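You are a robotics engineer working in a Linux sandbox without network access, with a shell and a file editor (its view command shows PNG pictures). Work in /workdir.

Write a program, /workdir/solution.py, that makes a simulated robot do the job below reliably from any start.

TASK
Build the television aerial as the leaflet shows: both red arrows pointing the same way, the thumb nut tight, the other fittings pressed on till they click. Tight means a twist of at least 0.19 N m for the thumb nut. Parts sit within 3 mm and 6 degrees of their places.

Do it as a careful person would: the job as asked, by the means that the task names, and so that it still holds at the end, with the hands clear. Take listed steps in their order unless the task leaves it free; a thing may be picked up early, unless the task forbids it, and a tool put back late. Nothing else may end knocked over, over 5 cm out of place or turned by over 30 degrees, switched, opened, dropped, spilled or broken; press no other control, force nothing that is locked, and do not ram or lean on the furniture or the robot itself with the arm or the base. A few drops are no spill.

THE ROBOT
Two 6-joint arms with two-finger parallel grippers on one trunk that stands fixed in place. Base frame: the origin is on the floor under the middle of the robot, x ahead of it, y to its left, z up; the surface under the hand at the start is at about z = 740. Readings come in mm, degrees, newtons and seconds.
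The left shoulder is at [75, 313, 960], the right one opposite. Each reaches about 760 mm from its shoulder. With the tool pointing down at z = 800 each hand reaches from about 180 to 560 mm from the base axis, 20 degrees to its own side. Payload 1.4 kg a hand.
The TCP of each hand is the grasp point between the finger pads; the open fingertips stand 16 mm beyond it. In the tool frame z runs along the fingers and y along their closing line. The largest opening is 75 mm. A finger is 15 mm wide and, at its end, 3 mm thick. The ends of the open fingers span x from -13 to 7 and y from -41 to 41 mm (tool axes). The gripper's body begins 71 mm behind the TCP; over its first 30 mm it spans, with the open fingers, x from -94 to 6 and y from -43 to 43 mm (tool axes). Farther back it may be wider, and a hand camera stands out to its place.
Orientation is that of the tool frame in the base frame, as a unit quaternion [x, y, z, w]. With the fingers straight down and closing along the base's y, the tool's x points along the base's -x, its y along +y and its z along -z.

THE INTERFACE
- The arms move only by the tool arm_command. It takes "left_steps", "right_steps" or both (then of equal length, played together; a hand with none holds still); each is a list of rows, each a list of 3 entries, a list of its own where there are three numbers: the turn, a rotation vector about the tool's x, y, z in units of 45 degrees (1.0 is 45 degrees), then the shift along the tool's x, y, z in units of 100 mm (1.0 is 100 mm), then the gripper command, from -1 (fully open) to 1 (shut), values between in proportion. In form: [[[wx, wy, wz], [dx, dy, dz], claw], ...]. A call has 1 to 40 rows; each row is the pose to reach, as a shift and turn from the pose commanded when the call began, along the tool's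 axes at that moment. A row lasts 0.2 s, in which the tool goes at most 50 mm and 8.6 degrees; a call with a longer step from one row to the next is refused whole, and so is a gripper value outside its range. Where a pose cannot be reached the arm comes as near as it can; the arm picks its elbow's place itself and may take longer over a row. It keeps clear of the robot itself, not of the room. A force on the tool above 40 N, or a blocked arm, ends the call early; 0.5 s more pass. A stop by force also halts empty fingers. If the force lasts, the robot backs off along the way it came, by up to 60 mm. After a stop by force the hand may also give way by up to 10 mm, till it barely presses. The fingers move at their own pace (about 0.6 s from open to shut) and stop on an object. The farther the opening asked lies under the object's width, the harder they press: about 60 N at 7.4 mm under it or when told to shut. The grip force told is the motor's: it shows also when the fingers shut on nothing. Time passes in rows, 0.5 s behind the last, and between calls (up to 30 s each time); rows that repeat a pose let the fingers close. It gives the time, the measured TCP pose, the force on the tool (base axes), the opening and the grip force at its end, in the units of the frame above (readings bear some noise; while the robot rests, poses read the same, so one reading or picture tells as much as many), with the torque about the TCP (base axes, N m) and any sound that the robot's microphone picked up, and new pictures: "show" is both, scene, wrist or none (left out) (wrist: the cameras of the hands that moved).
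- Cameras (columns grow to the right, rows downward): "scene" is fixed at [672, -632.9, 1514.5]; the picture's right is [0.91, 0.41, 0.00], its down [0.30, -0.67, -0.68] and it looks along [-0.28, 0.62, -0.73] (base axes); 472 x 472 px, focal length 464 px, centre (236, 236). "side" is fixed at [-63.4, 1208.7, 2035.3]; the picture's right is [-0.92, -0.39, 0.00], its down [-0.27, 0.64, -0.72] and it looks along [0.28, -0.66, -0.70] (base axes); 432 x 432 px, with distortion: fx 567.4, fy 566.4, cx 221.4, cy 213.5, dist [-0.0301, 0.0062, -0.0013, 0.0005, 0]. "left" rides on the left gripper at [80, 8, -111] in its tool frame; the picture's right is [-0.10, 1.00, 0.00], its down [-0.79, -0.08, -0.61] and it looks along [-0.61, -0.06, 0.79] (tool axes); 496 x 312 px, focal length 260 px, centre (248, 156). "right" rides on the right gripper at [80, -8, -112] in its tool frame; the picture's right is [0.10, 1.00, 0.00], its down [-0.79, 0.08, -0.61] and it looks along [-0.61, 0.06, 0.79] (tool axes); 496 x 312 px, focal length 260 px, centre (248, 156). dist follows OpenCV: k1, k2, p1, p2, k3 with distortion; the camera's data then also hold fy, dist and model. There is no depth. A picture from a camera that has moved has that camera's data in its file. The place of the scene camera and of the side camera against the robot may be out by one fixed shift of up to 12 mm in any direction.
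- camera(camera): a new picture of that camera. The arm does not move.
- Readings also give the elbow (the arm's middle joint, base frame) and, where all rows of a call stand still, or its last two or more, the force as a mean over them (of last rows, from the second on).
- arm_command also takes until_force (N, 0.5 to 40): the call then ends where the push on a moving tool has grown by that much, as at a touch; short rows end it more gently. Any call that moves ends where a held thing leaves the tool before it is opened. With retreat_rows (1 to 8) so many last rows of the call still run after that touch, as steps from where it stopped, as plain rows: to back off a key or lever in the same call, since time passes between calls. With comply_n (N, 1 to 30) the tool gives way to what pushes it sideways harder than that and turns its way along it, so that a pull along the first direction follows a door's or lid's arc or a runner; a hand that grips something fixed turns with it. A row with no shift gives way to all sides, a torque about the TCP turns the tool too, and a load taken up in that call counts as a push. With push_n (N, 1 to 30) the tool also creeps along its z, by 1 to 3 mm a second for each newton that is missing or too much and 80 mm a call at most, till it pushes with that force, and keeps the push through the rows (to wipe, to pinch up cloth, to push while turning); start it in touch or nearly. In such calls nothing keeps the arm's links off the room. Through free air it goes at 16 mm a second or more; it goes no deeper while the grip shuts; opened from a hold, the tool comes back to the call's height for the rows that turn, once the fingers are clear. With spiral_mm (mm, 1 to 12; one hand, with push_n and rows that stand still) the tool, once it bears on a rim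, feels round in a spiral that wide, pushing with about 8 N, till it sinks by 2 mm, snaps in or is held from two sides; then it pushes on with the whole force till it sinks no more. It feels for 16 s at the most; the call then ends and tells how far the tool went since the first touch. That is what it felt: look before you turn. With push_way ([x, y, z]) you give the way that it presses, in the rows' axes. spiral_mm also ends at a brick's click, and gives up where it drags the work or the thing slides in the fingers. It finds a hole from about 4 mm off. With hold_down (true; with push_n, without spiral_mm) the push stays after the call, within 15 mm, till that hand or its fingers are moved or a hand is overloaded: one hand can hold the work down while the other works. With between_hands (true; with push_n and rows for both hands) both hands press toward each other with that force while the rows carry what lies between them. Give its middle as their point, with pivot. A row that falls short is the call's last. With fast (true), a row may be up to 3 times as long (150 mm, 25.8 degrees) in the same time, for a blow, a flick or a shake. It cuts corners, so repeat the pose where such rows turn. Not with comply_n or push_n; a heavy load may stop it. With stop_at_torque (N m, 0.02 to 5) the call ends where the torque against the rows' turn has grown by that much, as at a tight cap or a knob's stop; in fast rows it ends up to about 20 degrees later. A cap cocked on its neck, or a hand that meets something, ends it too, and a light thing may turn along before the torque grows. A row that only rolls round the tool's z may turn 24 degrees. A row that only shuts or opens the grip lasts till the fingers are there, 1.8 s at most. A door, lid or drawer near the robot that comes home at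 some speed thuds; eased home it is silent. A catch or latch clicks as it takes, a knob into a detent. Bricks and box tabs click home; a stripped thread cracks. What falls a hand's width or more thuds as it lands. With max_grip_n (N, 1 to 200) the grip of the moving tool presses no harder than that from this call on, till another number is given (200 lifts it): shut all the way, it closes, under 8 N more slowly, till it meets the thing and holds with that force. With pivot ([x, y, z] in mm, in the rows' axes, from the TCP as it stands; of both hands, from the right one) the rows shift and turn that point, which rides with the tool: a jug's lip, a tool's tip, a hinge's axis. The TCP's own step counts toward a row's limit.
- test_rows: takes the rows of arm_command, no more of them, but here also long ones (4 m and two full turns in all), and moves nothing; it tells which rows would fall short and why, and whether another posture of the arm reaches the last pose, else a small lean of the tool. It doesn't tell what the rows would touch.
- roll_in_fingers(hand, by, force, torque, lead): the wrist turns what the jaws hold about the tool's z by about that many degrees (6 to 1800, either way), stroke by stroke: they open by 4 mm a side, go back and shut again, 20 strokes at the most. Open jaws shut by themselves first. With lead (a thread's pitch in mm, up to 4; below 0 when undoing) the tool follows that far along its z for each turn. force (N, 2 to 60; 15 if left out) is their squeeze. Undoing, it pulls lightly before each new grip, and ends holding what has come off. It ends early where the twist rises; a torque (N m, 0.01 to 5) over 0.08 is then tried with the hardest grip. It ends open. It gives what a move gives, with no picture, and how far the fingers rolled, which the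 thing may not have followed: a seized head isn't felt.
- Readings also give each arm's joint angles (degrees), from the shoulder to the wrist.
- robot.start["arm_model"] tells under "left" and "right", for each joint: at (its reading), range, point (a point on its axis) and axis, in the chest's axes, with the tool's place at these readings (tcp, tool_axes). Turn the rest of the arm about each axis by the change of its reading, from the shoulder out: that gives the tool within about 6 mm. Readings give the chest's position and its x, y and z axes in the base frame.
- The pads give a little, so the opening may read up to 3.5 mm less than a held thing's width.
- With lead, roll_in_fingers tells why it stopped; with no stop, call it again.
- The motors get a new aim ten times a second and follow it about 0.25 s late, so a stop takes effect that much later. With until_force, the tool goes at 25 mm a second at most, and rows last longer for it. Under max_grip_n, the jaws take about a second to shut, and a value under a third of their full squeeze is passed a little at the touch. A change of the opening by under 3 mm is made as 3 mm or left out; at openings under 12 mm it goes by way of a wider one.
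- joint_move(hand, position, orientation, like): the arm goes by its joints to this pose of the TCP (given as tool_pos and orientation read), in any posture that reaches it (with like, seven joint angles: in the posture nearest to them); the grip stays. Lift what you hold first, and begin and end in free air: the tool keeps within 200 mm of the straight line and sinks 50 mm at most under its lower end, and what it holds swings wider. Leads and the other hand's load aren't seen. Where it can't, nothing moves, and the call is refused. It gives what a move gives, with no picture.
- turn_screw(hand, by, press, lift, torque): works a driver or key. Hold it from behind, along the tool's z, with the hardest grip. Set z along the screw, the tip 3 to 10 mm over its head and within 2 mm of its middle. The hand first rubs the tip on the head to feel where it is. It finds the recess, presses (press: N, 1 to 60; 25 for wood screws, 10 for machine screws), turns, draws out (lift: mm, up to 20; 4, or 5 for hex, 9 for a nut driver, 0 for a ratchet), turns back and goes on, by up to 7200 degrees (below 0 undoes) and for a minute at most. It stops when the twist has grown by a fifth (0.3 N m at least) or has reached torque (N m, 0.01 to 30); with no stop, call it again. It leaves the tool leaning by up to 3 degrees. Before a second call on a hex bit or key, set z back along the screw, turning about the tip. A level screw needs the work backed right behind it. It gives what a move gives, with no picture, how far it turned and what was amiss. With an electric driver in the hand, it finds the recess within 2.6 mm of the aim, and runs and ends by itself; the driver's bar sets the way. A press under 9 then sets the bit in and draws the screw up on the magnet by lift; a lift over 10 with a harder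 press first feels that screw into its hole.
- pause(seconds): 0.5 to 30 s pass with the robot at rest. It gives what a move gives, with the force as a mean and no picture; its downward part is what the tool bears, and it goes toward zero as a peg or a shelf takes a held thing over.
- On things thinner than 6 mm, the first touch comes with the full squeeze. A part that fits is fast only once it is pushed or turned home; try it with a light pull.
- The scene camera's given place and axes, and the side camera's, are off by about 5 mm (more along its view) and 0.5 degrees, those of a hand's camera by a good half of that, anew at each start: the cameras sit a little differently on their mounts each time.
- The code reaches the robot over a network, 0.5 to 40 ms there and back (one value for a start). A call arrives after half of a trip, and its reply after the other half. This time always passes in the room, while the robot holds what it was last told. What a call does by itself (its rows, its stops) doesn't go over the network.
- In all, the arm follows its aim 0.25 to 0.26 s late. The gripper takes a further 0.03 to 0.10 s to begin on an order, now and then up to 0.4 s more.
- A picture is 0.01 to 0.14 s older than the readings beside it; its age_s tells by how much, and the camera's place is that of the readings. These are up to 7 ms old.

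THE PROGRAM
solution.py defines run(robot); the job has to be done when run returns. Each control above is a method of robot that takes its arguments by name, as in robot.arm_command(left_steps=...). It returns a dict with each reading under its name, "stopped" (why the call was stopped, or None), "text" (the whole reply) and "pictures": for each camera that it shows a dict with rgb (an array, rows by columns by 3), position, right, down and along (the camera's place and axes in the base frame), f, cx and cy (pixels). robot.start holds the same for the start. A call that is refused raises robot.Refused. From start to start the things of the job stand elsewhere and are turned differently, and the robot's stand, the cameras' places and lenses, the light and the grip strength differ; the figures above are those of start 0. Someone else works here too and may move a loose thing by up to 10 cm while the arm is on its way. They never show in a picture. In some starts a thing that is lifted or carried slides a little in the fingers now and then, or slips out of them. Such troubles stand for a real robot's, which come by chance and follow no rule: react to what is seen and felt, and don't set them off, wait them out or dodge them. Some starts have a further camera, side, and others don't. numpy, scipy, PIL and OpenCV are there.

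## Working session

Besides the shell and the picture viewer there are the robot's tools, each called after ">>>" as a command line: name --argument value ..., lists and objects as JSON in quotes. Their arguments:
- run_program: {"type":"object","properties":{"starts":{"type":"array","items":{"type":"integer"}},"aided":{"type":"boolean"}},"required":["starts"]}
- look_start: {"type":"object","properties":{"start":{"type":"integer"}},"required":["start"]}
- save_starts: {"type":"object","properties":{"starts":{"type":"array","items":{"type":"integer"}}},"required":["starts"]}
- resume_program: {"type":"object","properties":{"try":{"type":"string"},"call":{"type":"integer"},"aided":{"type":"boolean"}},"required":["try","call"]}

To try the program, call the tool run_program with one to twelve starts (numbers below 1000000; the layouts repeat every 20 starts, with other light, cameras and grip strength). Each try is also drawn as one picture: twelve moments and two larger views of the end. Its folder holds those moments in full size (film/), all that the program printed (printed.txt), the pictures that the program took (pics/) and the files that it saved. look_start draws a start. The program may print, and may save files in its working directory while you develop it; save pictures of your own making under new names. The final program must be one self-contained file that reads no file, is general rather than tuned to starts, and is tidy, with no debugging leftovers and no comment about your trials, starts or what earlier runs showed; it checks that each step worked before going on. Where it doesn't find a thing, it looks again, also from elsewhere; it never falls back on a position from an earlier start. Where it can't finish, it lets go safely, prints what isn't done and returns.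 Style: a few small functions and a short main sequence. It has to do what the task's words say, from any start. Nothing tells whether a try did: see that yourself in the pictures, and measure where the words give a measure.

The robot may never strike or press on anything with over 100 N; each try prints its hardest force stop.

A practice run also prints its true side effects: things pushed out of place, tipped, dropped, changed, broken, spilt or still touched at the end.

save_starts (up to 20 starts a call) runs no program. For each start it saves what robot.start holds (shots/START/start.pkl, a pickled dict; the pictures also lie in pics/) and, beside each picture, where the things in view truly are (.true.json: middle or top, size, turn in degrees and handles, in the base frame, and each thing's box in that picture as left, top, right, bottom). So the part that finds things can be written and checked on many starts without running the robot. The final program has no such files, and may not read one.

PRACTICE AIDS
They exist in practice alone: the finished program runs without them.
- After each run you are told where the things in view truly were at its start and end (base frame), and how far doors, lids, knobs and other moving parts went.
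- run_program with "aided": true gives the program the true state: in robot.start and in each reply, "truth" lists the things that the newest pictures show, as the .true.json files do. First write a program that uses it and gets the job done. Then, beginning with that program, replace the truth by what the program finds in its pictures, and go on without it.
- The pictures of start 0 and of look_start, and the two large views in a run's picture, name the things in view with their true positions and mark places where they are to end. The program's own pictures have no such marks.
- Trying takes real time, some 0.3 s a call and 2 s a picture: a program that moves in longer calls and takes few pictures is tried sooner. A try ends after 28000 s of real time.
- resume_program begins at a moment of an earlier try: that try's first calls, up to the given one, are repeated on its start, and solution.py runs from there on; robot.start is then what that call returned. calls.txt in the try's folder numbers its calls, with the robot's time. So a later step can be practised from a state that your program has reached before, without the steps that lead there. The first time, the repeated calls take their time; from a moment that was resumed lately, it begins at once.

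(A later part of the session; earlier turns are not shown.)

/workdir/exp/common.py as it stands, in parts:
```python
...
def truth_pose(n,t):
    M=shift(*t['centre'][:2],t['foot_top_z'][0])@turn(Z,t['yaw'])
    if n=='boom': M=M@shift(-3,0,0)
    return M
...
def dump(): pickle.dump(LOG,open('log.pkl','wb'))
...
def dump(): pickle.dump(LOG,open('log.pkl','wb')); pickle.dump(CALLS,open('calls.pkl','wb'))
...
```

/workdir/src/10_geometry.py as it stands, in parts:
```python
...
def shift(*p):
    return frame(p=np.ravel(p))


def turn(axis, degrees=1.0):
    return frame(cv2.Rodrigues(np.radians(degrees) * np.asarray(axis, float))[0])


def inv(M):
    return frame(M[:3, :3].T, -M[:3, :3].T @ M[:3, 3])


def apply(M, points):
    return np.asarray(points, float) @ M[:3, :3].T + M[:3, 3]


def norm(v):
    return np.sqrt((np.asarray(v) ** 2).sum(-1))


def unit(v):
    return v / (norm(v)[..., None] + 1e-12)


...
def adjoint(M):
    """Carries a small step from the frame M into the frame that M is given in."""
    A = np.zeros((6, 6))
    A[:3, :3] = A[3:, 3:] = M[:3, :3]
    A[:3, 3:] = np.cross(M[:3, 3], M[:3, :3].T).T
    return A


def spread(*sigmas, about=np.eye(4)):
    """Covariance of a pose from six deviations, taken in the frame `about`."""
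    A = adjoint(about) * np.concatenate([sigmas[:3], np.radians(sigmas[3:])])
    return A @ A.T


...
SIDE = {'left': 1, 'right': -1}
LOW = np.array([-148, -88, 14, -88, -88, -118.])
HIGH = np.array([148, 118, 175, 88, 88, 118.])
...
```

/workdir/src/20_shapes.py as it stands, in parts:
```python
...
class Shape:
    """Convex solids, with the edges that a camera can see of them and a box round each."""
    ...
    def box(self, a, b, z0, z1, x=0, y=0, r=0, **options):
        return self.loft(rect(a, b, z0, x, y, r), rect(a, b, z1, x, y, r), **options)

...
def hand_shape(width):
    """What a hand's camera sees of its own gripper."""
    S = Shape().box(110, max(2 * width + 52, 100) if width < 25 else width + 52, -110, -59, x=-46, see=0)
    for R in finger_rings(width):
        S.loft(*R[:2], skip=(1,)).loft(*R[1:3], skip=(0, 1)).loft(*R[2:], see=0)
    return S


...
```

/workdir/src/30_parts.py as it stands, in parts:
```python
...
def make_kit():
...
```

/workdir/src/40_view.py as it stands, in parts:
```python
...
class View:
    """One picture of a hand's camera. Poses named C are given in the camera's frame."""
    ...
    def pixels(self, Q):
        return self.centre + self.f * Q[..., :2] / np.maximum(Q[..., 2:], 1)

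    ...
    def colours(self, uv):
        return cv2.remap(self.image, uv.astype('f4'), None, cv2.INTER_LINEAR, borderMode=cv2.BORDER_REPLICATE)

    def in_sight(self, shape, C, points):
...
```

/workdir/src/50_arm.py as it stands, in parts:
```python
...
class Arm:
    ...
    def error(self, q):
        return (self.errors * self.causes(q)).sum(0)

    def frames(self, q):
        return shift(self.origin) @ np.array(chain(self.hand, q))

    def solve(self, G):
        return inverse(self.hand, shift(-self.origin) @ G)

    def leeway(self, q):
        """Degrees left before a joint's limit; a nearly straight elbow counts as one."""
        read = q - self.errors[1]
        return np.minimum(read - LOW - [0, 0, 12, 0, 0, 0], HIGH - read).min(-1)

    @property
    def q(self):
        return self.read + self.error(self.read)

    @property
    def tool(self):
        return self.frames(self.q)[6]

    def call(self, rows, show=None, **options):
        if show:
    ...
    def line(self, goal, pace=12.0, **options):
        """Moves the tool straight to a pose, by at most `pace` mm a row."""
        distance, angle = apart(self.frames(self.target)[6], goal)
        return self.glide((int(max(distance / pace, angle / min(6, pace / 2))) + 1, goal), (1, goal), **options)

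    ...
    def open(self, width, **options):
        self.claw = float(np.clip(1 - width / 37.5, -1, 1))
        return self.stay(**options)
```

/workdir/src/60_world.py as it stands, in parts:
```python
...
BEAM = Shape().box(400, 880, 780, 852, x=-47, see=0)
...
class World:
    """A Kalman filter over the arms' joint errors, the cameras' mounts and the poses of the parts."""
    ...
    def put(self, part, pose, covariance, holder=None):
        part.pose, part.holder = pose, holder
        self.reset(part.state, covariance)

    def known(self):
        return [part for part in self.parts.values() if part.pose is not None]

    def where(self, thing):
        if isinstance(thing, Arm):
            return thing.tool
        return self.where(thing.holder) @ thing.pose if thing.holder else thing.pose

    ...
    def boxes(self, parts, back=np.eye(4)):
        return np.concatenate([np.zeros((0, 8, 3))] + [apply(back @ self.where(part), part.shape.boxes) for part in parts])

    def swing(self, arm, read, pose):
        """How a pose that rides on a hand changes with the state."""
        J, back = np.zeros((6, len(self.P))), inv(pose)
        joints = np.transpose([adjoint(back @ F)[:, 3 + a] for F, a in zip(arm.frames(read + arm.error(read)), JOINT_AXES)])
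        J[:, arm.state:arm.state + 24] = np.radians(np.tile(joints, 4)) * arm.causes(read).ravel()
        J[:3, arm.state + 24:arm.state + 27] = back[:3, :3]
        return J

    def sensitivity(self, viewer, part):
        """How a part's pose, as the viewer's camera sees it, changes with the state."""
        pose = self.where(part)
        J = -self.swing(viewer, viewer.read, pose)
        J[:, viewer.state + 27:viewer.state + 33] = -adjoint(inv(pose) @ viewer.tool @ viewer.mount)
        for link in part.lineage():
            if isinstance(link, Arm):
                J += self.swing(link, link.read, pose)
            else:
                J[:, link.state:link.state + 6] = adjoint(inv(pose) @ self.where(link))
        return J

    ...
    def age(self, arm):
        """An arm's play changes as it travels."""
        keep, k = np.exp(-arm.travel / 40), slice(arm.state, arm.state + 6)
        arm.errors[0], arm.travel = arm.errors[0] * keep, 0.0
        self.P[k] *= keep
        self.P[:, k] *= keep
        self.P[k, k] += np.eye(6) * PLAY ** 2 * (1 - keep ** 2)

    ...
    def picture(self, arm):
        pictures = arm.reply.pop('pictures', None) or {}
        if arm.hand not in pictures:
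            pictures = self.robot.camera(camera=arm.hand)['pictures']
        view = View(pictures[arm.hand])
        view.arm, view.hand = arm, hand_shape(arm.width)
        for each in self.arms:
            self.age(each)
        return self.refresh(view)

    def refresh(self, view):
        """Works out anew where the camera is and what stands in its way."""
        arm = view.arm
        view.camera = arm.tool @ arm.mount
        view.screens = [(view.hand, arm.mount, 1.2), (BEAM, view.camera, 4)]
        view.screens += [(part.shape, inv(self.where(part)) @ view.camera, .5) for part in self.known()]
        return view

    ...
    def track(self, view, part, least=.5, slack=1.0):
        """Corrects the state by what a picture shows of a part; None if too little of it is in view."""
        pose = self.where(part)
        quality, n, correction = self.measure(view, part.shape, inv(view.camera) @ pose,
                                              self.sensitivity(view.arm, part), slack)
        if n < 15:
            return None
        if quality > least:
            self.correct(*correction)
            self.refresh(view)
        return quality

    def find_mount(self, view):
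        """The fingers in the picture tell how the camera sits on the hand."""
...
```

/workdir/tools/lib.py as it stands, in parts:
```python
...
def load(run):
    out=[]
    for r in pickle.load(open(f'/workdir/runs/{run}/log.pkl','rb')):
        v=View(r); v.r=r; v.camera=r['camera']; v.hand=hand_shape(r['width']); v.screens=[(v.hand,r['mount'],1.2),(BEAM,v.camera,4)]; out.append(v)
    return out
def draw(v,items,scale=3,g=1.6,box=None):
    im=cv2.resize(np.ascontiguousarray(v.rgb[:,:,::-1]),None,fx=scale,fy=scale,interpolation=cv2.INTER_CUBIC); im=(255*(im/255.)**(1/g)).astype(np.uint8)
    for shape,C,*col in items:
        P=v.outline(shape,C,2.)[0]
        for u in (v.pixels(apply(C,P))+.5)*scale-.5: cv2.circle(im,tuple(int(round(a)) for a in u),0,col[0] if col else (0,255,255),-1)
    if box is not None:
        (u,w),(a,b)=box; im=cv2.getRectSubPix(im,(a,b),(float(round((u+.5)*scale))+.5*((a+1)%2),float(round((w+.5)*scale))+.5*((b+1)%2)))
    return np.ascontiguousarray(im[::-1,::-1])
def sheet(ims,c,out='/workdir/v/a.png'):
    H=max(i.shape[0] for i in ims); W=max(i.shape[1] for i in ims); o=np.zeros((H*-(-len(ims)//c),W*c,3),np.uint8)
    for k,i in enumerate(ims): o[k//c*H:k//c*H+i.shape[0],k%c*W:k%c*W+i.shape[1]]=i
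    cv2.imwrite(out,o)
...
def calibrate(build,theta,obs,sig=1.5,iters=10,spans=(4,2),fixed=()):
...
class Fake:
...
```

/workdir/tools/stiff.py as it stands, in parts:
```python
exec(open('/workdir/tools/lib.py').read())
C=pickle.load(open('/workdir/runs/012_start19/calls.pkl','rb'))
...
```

```bash
cd /workdir && python - <<'E'
import re
s=open('src/10_geometry.py').read()
s=s.replace("LOW = np.array([-148, -88, 14, -88, -88, -118.])","LOW = np.array([-148, -88, 33, -88, -88, -118.])")
open('src/10_geometry.py','w').write(s)
s=open('src/50_arm.py').read()
s=s.replace('''"""Degrees left before a joint's limit; a nearly straight elbow counts as one."""''','''"""Degrees left before a joint's limit."""''').replace("read - LOW - [0, 0, 12, 0, 0, 0], HIGH","read - LOW, HIGH")
s=s.replace('''    @property
    def q(self):''','''    def tool_at(self, read):
        return self.frames(read + self.error(read))[6]

    @property
    def q(self):''').replace("        return self.frames(self.q)[6]\n\n    def call","        return self.tool_at(self.read)\n\n    def call")
open('src/50_arm.py','w').write(s)
s=open('src/60_world.py').read()
s=s.replace('''    def sensitivity(self, viewer, part):
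        """How a part's pose, as the viewer's camera sees it, changes with the state."""
        pose = self.where(part)
        J = -self.swing(viewer, viewer.read, pose)
        J[:, viewer.state + 27:viewer.state + 33] = -adjoint(inv(pose) @ viewer.tool @ viewer.mount)''','''    def sensitivity(self, view, part):
        """How a part's pose, as a camera saw it, changes with the state."""
        pose, k = self.where(part), view.arm.state
        J = -self.swing(view.arm, view.read, pose)
        J[:, k + 27:k + 33] = -adjoint(inv(pose) @ view.camera)''')
s=s.replace("self.sensitivity(view.arm, part)","self.sensitivity(view, part)")
s=s.replace("view.arm, view.hand = arm, hand_shape(arm.width)","view.arm, view.read, view.hand = arm, arm.read, hand_shape(arm.width)")
s=s.replace("view.camera = arm.tool @ arm.mount","view.camera = arm.tool_at(view.read) @ arm.mount")
open('src/60_world.py','w').write(s)
E
cat >> tools/lib.py <<'E'
def rundir(s): return sorted(_g.glob(f'/workdir/runs/02[567]_start{s}'))[-1]
def records(s): return pickle.load(open(rundir(s)+'/log.pkl','rb'))
def all_truth(L):
    th={}
    for r in L[::-1]: th.update(r['truth'])
    return th
def view_of(w,r):
    a=w.arms[r['hand']=='right']; a.read=r['read']; a.width=r['width']; a.travel=100; a.reply={'pictures':{a.hand:r}}
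    v=w.picture(a); v.r=r; return v
E
cat > /tmp/a.py <<'E'
exec(open('/workdir/tools/lib.py').read())
import time
OUT={}
for s in range(20,40):
    L=records(s); th=all_truth(L); w=World(Fake(0,s)); V=[]
    t0=time.time()
    for r in L:
        v=view_of(w,r); V.append(v)
        if r['tag'] in('start','survey'): w.find_mount(v)
    for n,t in th.items():
        if not t['tilt']: w.put(w.parts[n],truth_pose(n,t),spread(.4,.4,.2,.05,.05,.4))
    Q=[]
    for v in sorted(V[2:],key=lambda v:v.r['tag']!='foot'):
        v.arm.travel=100; w.age(v.arm); w.refresh(v)
        for p in w.known():
            t=v.r['truth'].get(p.name)
            if t and t['centre']!=th[p.name]['centre']: continue
            q=w.track(v,p,.45)
            if q is not None: Q.append((p.name,v.r['tag'],q))
        v.r['cam']=v.camera
    OUT[s]=[(v.r.get('cam'),v.arm.mount) for v in V]
    print(s,round(time.time()-t0),' '.join('%s %.2f'%(n[:4],np.median([q for m,t,q in Q if m==n and t=='survey'] or [0])) for n in w.parts))
pickle.dump(OUT,open('/workdir/v/cams.pkl','wb'))
E
python /tmp/a.py
```

```text
20 4 foot 0.75 boom 0.87 mast 0.68 dipo 0.66 refl 0.71 lid 0.77 wash 0.83 nut 0.81 knob 0.00 red 0.71 oran 0.76 yell 0.75 gree 0.00 blue 0.79 purp 0.72 whit 0.00
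21 4 foot 0.77 boom 0.84 mast 0.68 dipo 0.65 refl 0.71 lid 0.81 wash 0.81 nut 0.79 knob 0.81 red 0.00 oran 0.81 yell 0.72 gree 0.77 blue 0.79 purp 0.77 whit 0.00
22 4 foot 0.71 boom 0.79 mast 0.71 dipo 0.54 refl 0.59 lid 0.70 wash 0.76 nut 0.81 knob 0.77 red 0.67 oran 0.71 yell 0.75 gree 0.00 blue 0.74 purp 0.70 whit 0.00
23 4 foot 0.81 boom 0.80 mast 0.72 dipo 0.74 refl 0.73 lid 0.79 wash 0.85 nut 0.75 knob 0.83 red 0.61 oran 0.71 yell 0.00 gree 0.73 blue 0.75 purp 0.71 whit 0.72
24 4 foot 0.77 boom 0.73 mast 0.77 dipo 0.58 refl 0.68 lid 0.72 wash 0.85 nut 0.68 knob 0.52 red 0.00 oran 0.73 yell 0.00 gree 0.00 blue 0.78 purp 0.84 whit 0.00
25 5 foot 0.68 boom 0.79 mast 0.73 dipo 0.66 refl 0.69 lid 0.82 wash 0.83 nut 0.76 knob 0.00 red 0.75 oran 0.71 yell 0.75 gree 0.71 blue 0.00 purp 0.73 whit 0.00
26 4 foot 0.71 boom 0.71 mast 0.65 dipo 0.59 refl 0.61 lid 0.58 wash 0.83 nut 0.75 knob 0.00 red 0.70 oran 0.71 yell 0.70 gree 0.70 blue 0.72 purp 0.72 whit 0.00
27 4 foot 0.69 boom 0.82 mast 0.70 dipo 0.55 refl 0.60 lid 0.69 wash 0.80 nut 0.82 knob 0.00 red 0.72 oran 0.68 yell 0.00 gree 0.70 blue 0.00 purp 0.74 whit 0.00
28 4 foot 0.76 boom 0.74 mast 0.70 dipo 0.72 refl 0.72 lid 0.68 wash 0.84 nut 0.77 knob 0.00 red 0.73 oran 0.70 yell 0.74 gree 0.73 blue 0.71 purp 0.71 whit 0.00
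29 4 foot 0.80 boom 0.76 mast 0.71 dipo 0.69 refl 0.71 lid 0.77 wash 0.83 nut 0.72 knob 0.78 red 0.73 oran 0.00 yell 0.72 gree 0.77 blue 0.00 purp 0.00 whit 0.75
30 4 foot 0.74 boom 0.72 mast 0.71 dipo 0.62 refl 0.64 lid 0.68 wash 0.89 nut 0.68 knob 0.88 red 0.77 oran 0.71 yell 0.80 gree 0.73 blue 0.76 purp 0.74 whit 0.00
31 4 foot 0.75 boom 0.81 mast 0.67 dipo 0.52 refl 0.58 lid 0.72 wash 0.75 nut 0.76 knob 0.91 red 0.74 oran 0.77 yell 0.71 gree 0.71 blue 0.74 purp 0.72 whit 0.00
32 4 foot 0.75 boom 0.81 mast 0.64 dipo 0.61 refl 0.71 lid 0.78 wash 0.77 nut 0.78 knob 0.86 red 0.65 oran 0.69 yell 0.70 gree 0.72 blue 0.70 purp 0.79 whit 0.00
33 4 foot 0.74 boom 0.86 mast 0.70 dipo 0.69 refl 0.68 lid 0.71 wash 0.83 nut 0.81 knob 0.80 red 0.66 oran 0.71 yell 0.80 gree 0.71 blue 0.81 purp 0.75 whit 0.00
34 3 foot 0.78 boom 0.85 mast 0.74 dipo 0.69 refl 0.72 lid 0.83 wash 0.86 nut 0.84 knob 0.00 red 0.69 oran 0.74 yell 0.77 gree 0.74 blue 0.73 purp 0.74 whit 0.00
35 4 foot 0.70 boom 0.72 mast 0.61 dipo 0.49 refl 0.61 lid 0.72 wash 0.74 nut 0.68 knob 0.89 red 0.68 oran 0.00 yell 0.66 gree 0.00 blue 0.00 purp 0.69 whit 0.00
36 4 foot 0.72 boom 0.78 mast 0.73 dipo 0.52 refl 0.57 lid 0.79 wash 0.77 nut 0.75 knob 0.82 red 0.71 oran 0.77 yell 0.84 gree 0.79 blue 0.80 purp 0.79 whit 0.00
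37 4 foot 0.69 boom 0.80 mast 0.66 dipo 0.52 refl 0.58 lid 0.69 wash 0.78 nut 0.77 knob 0.92 red 0.72 oran 0.00 yell 0.00 gree 0.64 blue 0.00 purp 0.71 whit 0.67
38 4 foot 0.78 boom 0.75 mast 0.75 dipo 0.73 refl 0.73 lid 0.73 wash 0.84 nut 0.73 knob 0.84 red 0.72 oran 0.57 yell 0.66 gree 0.74 blue 0.65 purp 0.69 whit 0.70
39 4 foot 0.71 boom 0.71 mast 0.69 dipo 0.60 refl 0.70 lid 0.74 wash 0.84 nut 0.77 knob 0.00 red 0.73 oran 0.73 yell 0.82 gree 0.75 blue 0.00 purp 0.00 whit 0.67
```

```bash
cd /workdir && cat >> tools/lib.py <<'E'
def calibrated(s):
    cams=pickle.load(open('/workdir/v/cams.pkl','rb'))[s]; out=[]
    for r,(cam,mount) in zip(records(s),cams):
        if cam is None: continue
        v=View(r); v.r=r; v.camera=cam; v.hand=hand_shape(r['width']); v.screens=[(v.hand,mount,1.2),(BEAM,cam,4)]; out.append(v)
    return out
def mosaic(V,x0,x1,y0,y1,res,z=748):
    xs,ys=np.meshgrid(np.arange(x1,x0,-res),np.arange(y1,y0,-res),indexing='ij'); P=np.stack([xs,ys,0*xs+z],-1); out=np.zeros(xs.shape+(3,)); best=np.zeros(xs.shape)
    for v in V:
        C=inv(v.camera); Q=apply(C,P); uv=v.pixels(Q); sub=P[::4,::4]
        ok=v.in_sight(Shape(),C,sub.reshape(-1,3)).reshape(sub.shape[:2]); ok=cv2.erode(cv2.resize(ok.astype('u1'),xs.shape[::-1],interpolation=cv2.INTER_NEAREST),np.ones((9,9)))
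        wgt=ok*(v.camera[2,3]-z)/norm(Q)**2; m=wgt>best; out[m]=v.colours(uv)[m]; best[m]=wgt[m]
    return np.ascontiguousarray((255*(out[...,::-1]/255)**.7).astype('u1'))
E
cat > /tmp/a.py <<'E'
exec(open('/workdir/tools/lib.py').read())
ims=[]
for s in (23,27,33,21):
    V=[v for v in calibrated(s) if v.r['tag']=='survey']; im=mosaic(V,140,780,-640,640,1.6)
    for x in range(200,800,100): cv2.putText(im,str(x),(0,int((780-x)/1.6)),0,.4,(0,255,255)); cv2.line(im,(0,int((780-x)/1.6)),(30,int((780-x)/1.6)),(0,255,255))
    for y in range(-600,700,100): cv2.putText(im,str(y),(int((640-y)/1.6),398),0,.4,(0,255,255)); cv2.line(im,(int((640-y)/1.6),385),(int((640-y)/1.6),400),(0,255,255))
    ims.append(im)
sheet(ims,2)
E
python /tmp/a.py
```

```text
(no output)
```

View /workdir/v/a.png

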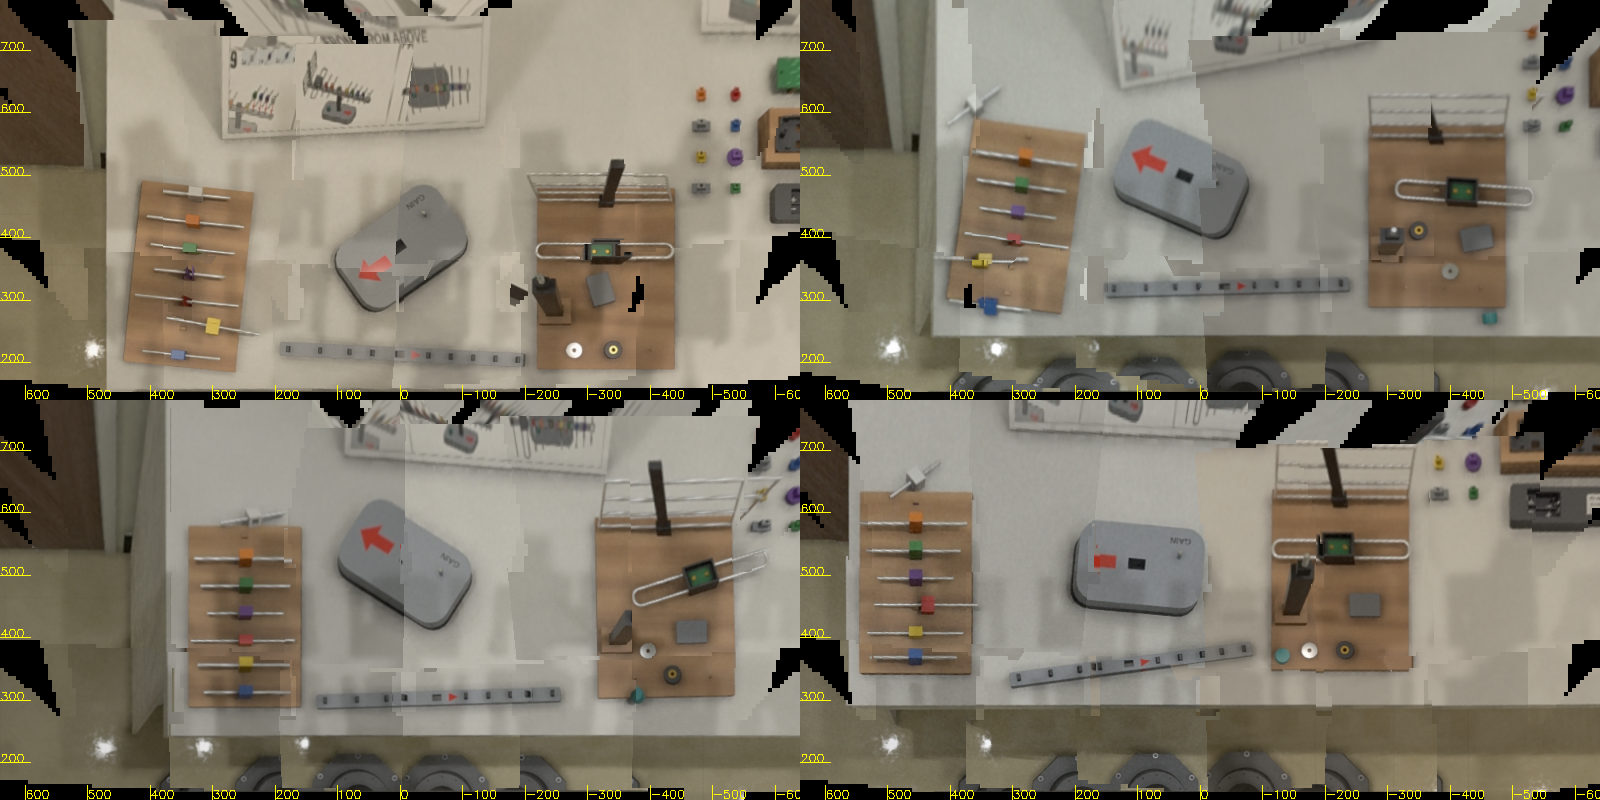

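```bash
cd /workdir && cat > /tmp/a.py <<'E'
exec(open('/workdir/tools/lib.py').read())
ims=[]
for s in (29,22):
    V=[v for v in calibrated(s)]; th=all_truth(records(s)); m=th['mast']['centre']; 
    ims.append(mosaic(V,m[0]-120,m[0]+230,m[1]-220,m[1]+60,.7))
    m=th['red']['centre']
    ims.append(mosaic(V,m[0]-135,m[0]+215,m[1]-140,m[1]+140,.7))
sheet(ims,4)
for s in range(20,40):
    V=[v for v in calibrated(s) if v.r['tag']=='survey']; th=all_truth(records(s)); m=th['mast']['centre']
    im=mosaic(V,130,400,m[1]+100,m[1]+480,1,740).astype(float); g=np.median(np.abs(im[2:]-im[:-2]).sum(-1)*(im[2:].sum(-1)>0)*(im[:-2].sum(-1)>0),1)
    xs=399-np.arange(len(g)); k=xs<m[0]-100
    W=[]
    for v in V:
        p=v.image[190:].reshape(-1,3); sat=(p.max(1)-p.min(1))/p.max(1); p=p[(sat<.22)]; l=p.mean(1); a,b=np.percentile(l,[70,95]); W.append(np.median(p[(l>a)&(l<b)],0))
    W=np.array(W)
    print(s,'mast',m[:2],'edge',xs[k][g[k].argmax()],g[k].max(),'boom',th['boom']['centre'][0],np.median(W[:6],0).round(),W[:6].mean(1).std().round(),np.median(W[6:],0).round(),W[6:].mean(1).std().round())
E
python /tmp/a.py
```

```text
20 mast [418.0, -199.0] edge 245 125.0 boom 320.0 [139. 133. 121.] 6.0 [155. 146. 131.] 7.0
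21 mast [439.0, -143.0] edge 295 139.5 boom 358.0 [136. 134. 126.] 13.0 [147. 136. 118.] 2.0
22 mast [385.0, -140.0] edge 245 98.0 boom 321.0 [122. 125. 114.] 10.0 [136. 135. 122.] 4.0
23 mast [280.0, -248.0] edge 157 89.5 boom 214.0 [166. 154. 132.] 5.0 [164. 153. 133.] 5.0
24 mast [280.0, -148.0] edge 157 127.0 boom 222.0 [163. 157. 139.] 11.0 [133. 130. 117.] 13.0
25 mast [330.0, -248.0] edge 195 197.0 boom 267.0 [141. 136. 119.] 9.0 [136. 141. 126.] 9.0
26 mast [346.0, -139.0] edge 195 159.0 boom 264.0 [140. 136. 125.] 6.0 [124. 123. 113.] 7.0
27 mast [380.0, -298.0] edge 245 103.0 boom 321.0 [149. 151. 141.] 16.0 [127. 123. 112.] 6.0
28 mast [280.0, -198.0] edge 155 96.0 boom 209.0 [119. 119. 109.] 6.0 [112. 109. 102.] 6.0
29 mast [288.0, -243.0] edge 156 70.0 boom 223.0 [154. 148. 132.] 8.0 [133. 130. 119.] 10.0
30 mast [280.0, -248.0] edge 157 89.0 boom 216.0 [159. 151. 139.] 11.0 [128. 124. 114.] 4.0
31 mast [380.0, -198.0] edge 245 140.0 boom 339.0 [172. 161. 140.] 6.0 [206. 195. 163.] 11.0
32 mast [313.0, -192.0] edge 195 257.5 boom 263.0 [170. 160. 138.] 4.0 [161. 156. 137.] 12.0
33 mast [395.0, -345.0] edge 245 123.0 boom 304.0 [126. 123. 114.] 6.0 [146. 142. 130.] 8.0
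34 mast [376.0, -200.0] edge 245 131.0 boom 328.0 [154. 153. 145.] 22.0 [174. 180. 172.] 14.0
35 mast [462.0, -241.0] edge 295 127.0 boom 362.0 [138. 156. 159.] 9.0 [166. 167. 160.] 10.0
36 mast [380.0, -148.0] edge 245 159.0 boom 308.0 [142. 144. 145.] 14.0 [158. 158. 154.] 15.0
37 mast [380.0, -298.0] edge 245 120.0 boom 313.0 [173. 170. 158.] 14.0 [143. 138. 131.] 12.0
38 mast [285.0, -250.0] edge 157 119.0 boom 213.0 [167. 162. 145.] 5.0 [157. 153. 137.] 3.0
39 mast [280.0, -298.0] edge 155 89.5 boom 203.0 [138. 135. 123.] 13.0 [142. 135. 121.] 3.0
```

View /workdir/v/a.png

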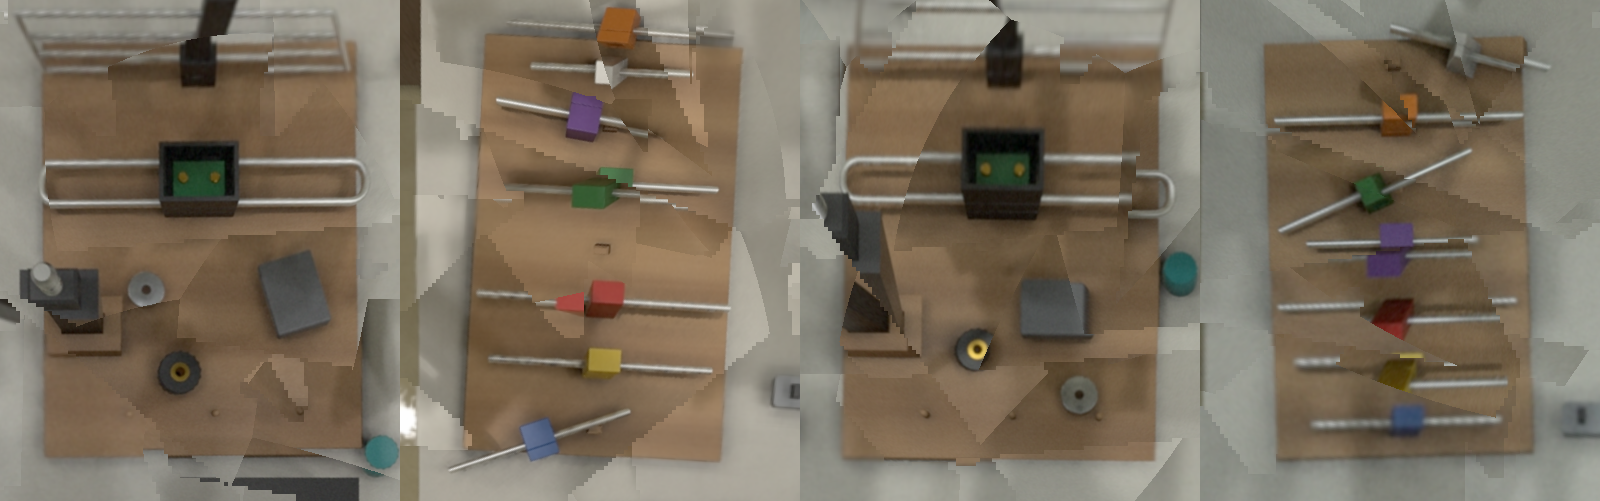

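```bash
cd /workdir && cat > /tmp/a.py <<'E'
exec(open('/workdir/tools/lib.py').read())
def b1(t,a): return Shape().box(t['a'],t['b'],0,t['h']).box(t['ha'],t['hb'],t['h'],t['hh'],x=t['hx'],y=t['hy'])
def b2(t,a): return Shape().box(t['a'],t['b'],0,t['h'])
o1,o2=[],[]
for s in range(20,40,2):
    th=all_truth(records(s)); m=th['mast']; A=shift(*m['centre'][:2],740)@turn(Z,m['yaw']+90)@shift(55,-80,0)
    up=[(c,k) for k,c in enumerate('blue yellow red purple green orange white'.split()) if not th[c]['tilt']]; c,k=up[len(up)//2]
    B=shift(*th[c]['centre'][:2],740)@turn(Z,th[c]['yaw'])@shift(-42*(k-3),0,0)
    for v in calibrated(s):
        if v.r['tag']=='foot': continue
        v.screens+=[(K.shape,inv(truth_pose(n,th[n]))@v.camera,.5) for n,K in make_kit().items() if n in('mast','dipole','reflector','foot')] if v.r['hand']=='right' else []
        M=A if v.r['hand']=='right' else B; C=inv(v.camera)@M
        (o1 if v.r['hand']=='right' else o2).append(dict(view=v,C=C,C0=C,prior=np.linalg.inv(spread(1,1,.5,.15,.15,.4))))
calibrate(b1,dict(a=290,b=220,h=8,ha=40,hb=50,hh=22,hx=-55,hy=80),o1,sig=4,spans=(6,2))
calibrate(b2,dict(a=290,b=180,h=8),o2,sig=4,spans=(5,2))
# colours
K=make_kit(); D={}
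for s in range(20,40):
    th=all_truth(records(s)); V=calibrated(s); Wh={}
    for h in SIDE:
        W=[]
        for v in V:
            if v.r['tag']=='survey' and v.r['hand']==h:
                p=v.image[190:].reshape(-1,3); sat=(p.max(1)-p.min(1))/p.max(1); p=p[(sat<.25)]; l=p.mean(1); a,b=np.percentile(l,[70,95]); W.append(np.median(p[(l>a)&(l<b)],0))
        Wh[h]=np.median(W,0)
    for v in V:
        for n,t in th.items():
            if t['tilt'] or (n in v.r['truth'] and v.r['truth'][n]['centre']!=t['centre']): continue
            C=inv(v.camera)@truth_pose(n,t); B=K[n].shape.boxes[0]; lo,hi=B.min(0),B.max(0)
            if norm(C[:3,3])>450: continue
            c=(lo+hi)/2; h=(hi-lo)/2
            pts=[c+h*[.0,.5 if n in('washer','nut','foot','boom') else 0,1]+[0,0,.3]]+[c+h*d*1.02+h*[0,0,.3] for d in (X,-X,Y,-Y)]
            if n=='nut': pts[0]=c+h*[0,.75,1]+[0,0,.3]
            if n=='boom': pts[0]=c+h*[.3,.7,1]+[0,0,.3]
            pts=np.array(pts); ok=v.in_sight(K[n].shape,C,pts); eye=inv(C)[:3,3]
            for k,(p,d) in enumerate(zip(pts,(Z,X,-X,Y,-Y))):
                if ok[k] and unit(eye-p)@d>.45: D.setdefault((n,k==0),[]).append(v.colours(v.pixels(apply(C,p))[None,None])[0,0]/Wh[v.r['hand']])
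        m=th['mast']['centre']
        for n,pts in (('wood',np.array([[m[0]+135,m[1]-y,748.] for y in (10,50,120,150)])),('table',np.array([[m[0]+x,m[1]+55,740.] for x in (-100,0,100,200)]))):
            C=inv(v.camera); ok=v.in_sight(Shape(),C,pts)
            for p in pts[ok]: D.setdefault((n,True),[]).append(v.colours(v.pixels(apply(C,p))[None,None])[0,0]/Wh[v.r['hand']])
pickle.dump(D,open('/workdir/v/col.pkl','wb'))
for k in sorted(D):
    A=np.array(D[k]); l=A.mean(1); ch=A/l[:,None]
    print(k,len(A),'lum',np.percentile(l,[3,25,50,75,97]),'rgb',np.median(A,0),'r',np.percentile(ch[:,0],[3,50,97]),'b',np.percentile(ch[:,2],[3,50,97]))
E
python /tmp/a.py
```

```text
114 rms,quality [0.28 0.81] a=290.54±0.13 b=220.21±0.07 h=7.07±0.06 ha=39.75±0.04 hb=49.46±0.05 hh=20.66±0.07 hx=-54.94±0.06 hy=80.50±0.04
  mean shift [-0.19 -0.7  -0.01 -0.03  0.04 -0.05] sd [0.8  1.21 0.66 0.15 0.1  0.29]
98 rms,quality [0.24 0.86] a=291.31±0.17 b=181.01±0.06 h=6.88±0.06
  mean shift [ 0.09  0.63  0.17  0.03  0.03 -0.07] sd [0.87 0.76 0.61 0.09 0.07 0.36]
('blue', False) 12 lum [0.15 0.18 0.2  0.29 0.38] rgb [0.14 0.18 0.27] r [0.59 0.72 0.83] b [1.25 1.37 1.57]
('blue', True) 35 lum [0.38 0.44 0.52 0.61 0.7 ] rgb [0.33 0.45 0.79] r [0.41 0.64 0.81] b [1.27 1.48 1.74]
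('boom', False) 20 lum [0.18 0.24 0.34 0.37 0.44] rgb [0.32 0.34 0.35] r [0.95 0.97 1.03] b [0.95 1.02 1.05]
('boom', True) 86 lum [0.5  0.59 0.64 0.7  0.77] rgb [0.61 0.63 0.68] r [0.93 0.95 0.96] b [1.05 1.07 1.08]
('dipole', False) 91 lum [0.04 0.07 0.08 0.1  0.22] rgb [0.11 0.08 0.06] r [1.   1.31 1.56] b [0.47 0.72 0.98]
('dipole', True) 119 lum [0.09 0.21 0.27 0.31 0.5 ] rgb [0.19 0.38 0.24] r [0.61 0.7  0.93] b [0.8  0.89 0.99]
('foot', False) 49 lum [0.2  0.32 0.36 0.39 0.45] rgb [0.35 0.36 0.37] r [0.94 0.97 1.02] b [0.98 1.03 1.06]
('foot', True) 178 lum [0.51 0.6  0.65 0.71 0.8 ] rgb [0.62 0.65 0.7 ] r [0.93 0.94 0.96] b [1.04 1.07 1.08]
('green', False) 65 lum [0.08 0.14 0.18 0.23 0.42] rgb [0.17 0.25 0.13] r [0.81 0.93 1.2 ] b [0.35 0.72 0.97]
('green', True) 83 lum [0.25 0.36 0.4  0.44 0.54] rgb [0.3  0.58 0.33] r [0.69 0.75 0.86] b [0.75 0.82 0.93]
('knob', False) 51 lum [0.13 0.17 0.2  0.24 0.32] rgb [0.11 0.25 0.24] r [0.43 0.54 1.15] b [0.85 1.21 1.28]
('knob', True) 86 lum [0.28 0.39 0.47 0.55 0.71] rgb [0.25 0.56 0.58] r [0.35 0.54 1.04] b [0.93 1.26 1.37]
('lid', False) 51 lum [0.11 0.13 0.17 0.22 0.57] rgb [0.18 0.17 0.14] r [0.95 1.11 1.35] b [0.68 0.91 1.07]
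('lid', True) 119 lum [0.26 0.37 0.45 0.52 0.6 ] rgb [0.43 0.44 0.48] r [0.94 0.95 0.98] b [1.01 1.06 1.08]
('mast', False) 79 lum [0.09 0.12 0.14 0.16 0.22] rgb [0.15 0.14 0.13] r [0.99 1.09 1.29] b [0.7  0.9  1.02]
('nut', False) 52 lum [0.06 0.08 0.09 0.12 0.63] rgb [0.11 0.09 0.08] r [1.02 1.19 1.39] b [0.58 0.81 0.98]
('nut', True) 120 lum [0.15 0.23 0.29 0.35 0.44] rgb [0.28 0.28 0.29] r [0.95 0.98 1.22] b [0.81 1.03 1.06]
('orange', False) 89 lum [0.15 0.19 0.21 0.29 0.42] rgb [0.41 0.19 0.04] r [1.33 1.92 2.07] b [0.09 0.2  0.75]
('orange', True) 90 lum [0.35 0.49 0.56 0.62 0.73] rgb [0.97 0.51 0.19] r [1.53 1.75 1.88] b [0.2  0.35 0.58]
('purple', False) 49 lum [0.12 0.15 0.18 0.26 0.47] rgb [0.22 0.13 0.23] r [0.98 1.07 1.36] b [0.93 1.14 1.37]
('purple', True) 64 lum [0.33 0.43 0.47 0.51 0.63] rgb [0.45 0.32 0.65] r [0.95 0.96 0.99] b [1.28 1.36 1.44]
('red', False) 45 lum [0.11 0.15 0.18 0.25 0.34] rgb [0.35 0.11 0.06] r [1.34 2.04 2.32] b [0.18 0.36 0.84]
('red', True) 69 lum [0.32 0.41 0.45 0.5  0.62] rgb [0.81 0.28 0.27] r [1.5  1.78 2.15] b [0.39 0.6  0.77]
('reflector', False) 95 lum [0.05 0.07 0.08 0.09 0.24] rgb [0.11 0.07 0.05] r [1.07 1.4  1.58] b [0.47 0.64 0.94]
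('table', True) 666 lum [0.35 0.87 0.97 1.04 1.13] rgb [0.97 0.98 0.97] r [0.97 1.   1.05] b [0.94 1.   1.03]
('washer', False) 52 lum [0.12 0.21 0.29 0.44 1.13] rgb [0.35 0.29 0.24] r [0.94 1.2  1.44] b [0.57 0.82 1.08]
('washer', True) 111 lum [0.22 0.68 0.88 1.28 1.79] rgb [0.86 0.88 0.91] r [0.94 0.98 1.12] b [0.87 1.03 1.07]
('white', False) 26 lum [0.28 0.35 0.42 0.55 0.77] rgb [0.46 0.43 0.38] r [1.   1.11 1.18] b [0.83 0.88 1.  ]
('white', True) 28 lum [0.6  0.83 0.95 1.12 1.24] rgb [0.94 0.96 0.96] r [0.98 0.99 1.02] b [0.97 1.   1.02]
('wood', True) 648 lum [0.1  0.42 0.49 0.53 0.61] rgb [0.65 0.48 0.34] r [0.8  1.32 1.37] b [0.65 0.7  1.  ]
('yellow', False) 27 lum [0.21 0.27 0.32 0.39 0.49] rgb [0.46 0.38 0.08] r [1.23 1.51 1.73] b [0.09 0.26 0.7 ]
('yellow', True) 48 lum [0.32 0.64 0.73 0.8  0.96] rgb [1.05 0.89 0.27] r [1.26 1.42 1.58] b [0.11 0.39 0.63]
```

```bash
cd /workdir && cat > /tmp/a.py <<'E'
exec(open('/workdir/tools/lib.py').read())
ims=[]
for s in (20,21,24,25,26,27,28,29,35,37,39):
    th=all_truth(records(s))
    for v in calibrated(s):
        n=v.r['tag']
        if n in th and th[n]['tilt']:
            uv=v.pixels(apply(inv(v.camera),th[n]['centre'])); im=draw(v,[],2.2,1.5,(uv,(158,158))); cv2.putText(im,f'{s} {n} {th[n]["tilt"]}',(2,10),0,.35,(0,255,255)); ims.append(im)
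print(len(ims)); sheet(ims[:70],10)
E
python /tmp/a.py
```

```text
68
```

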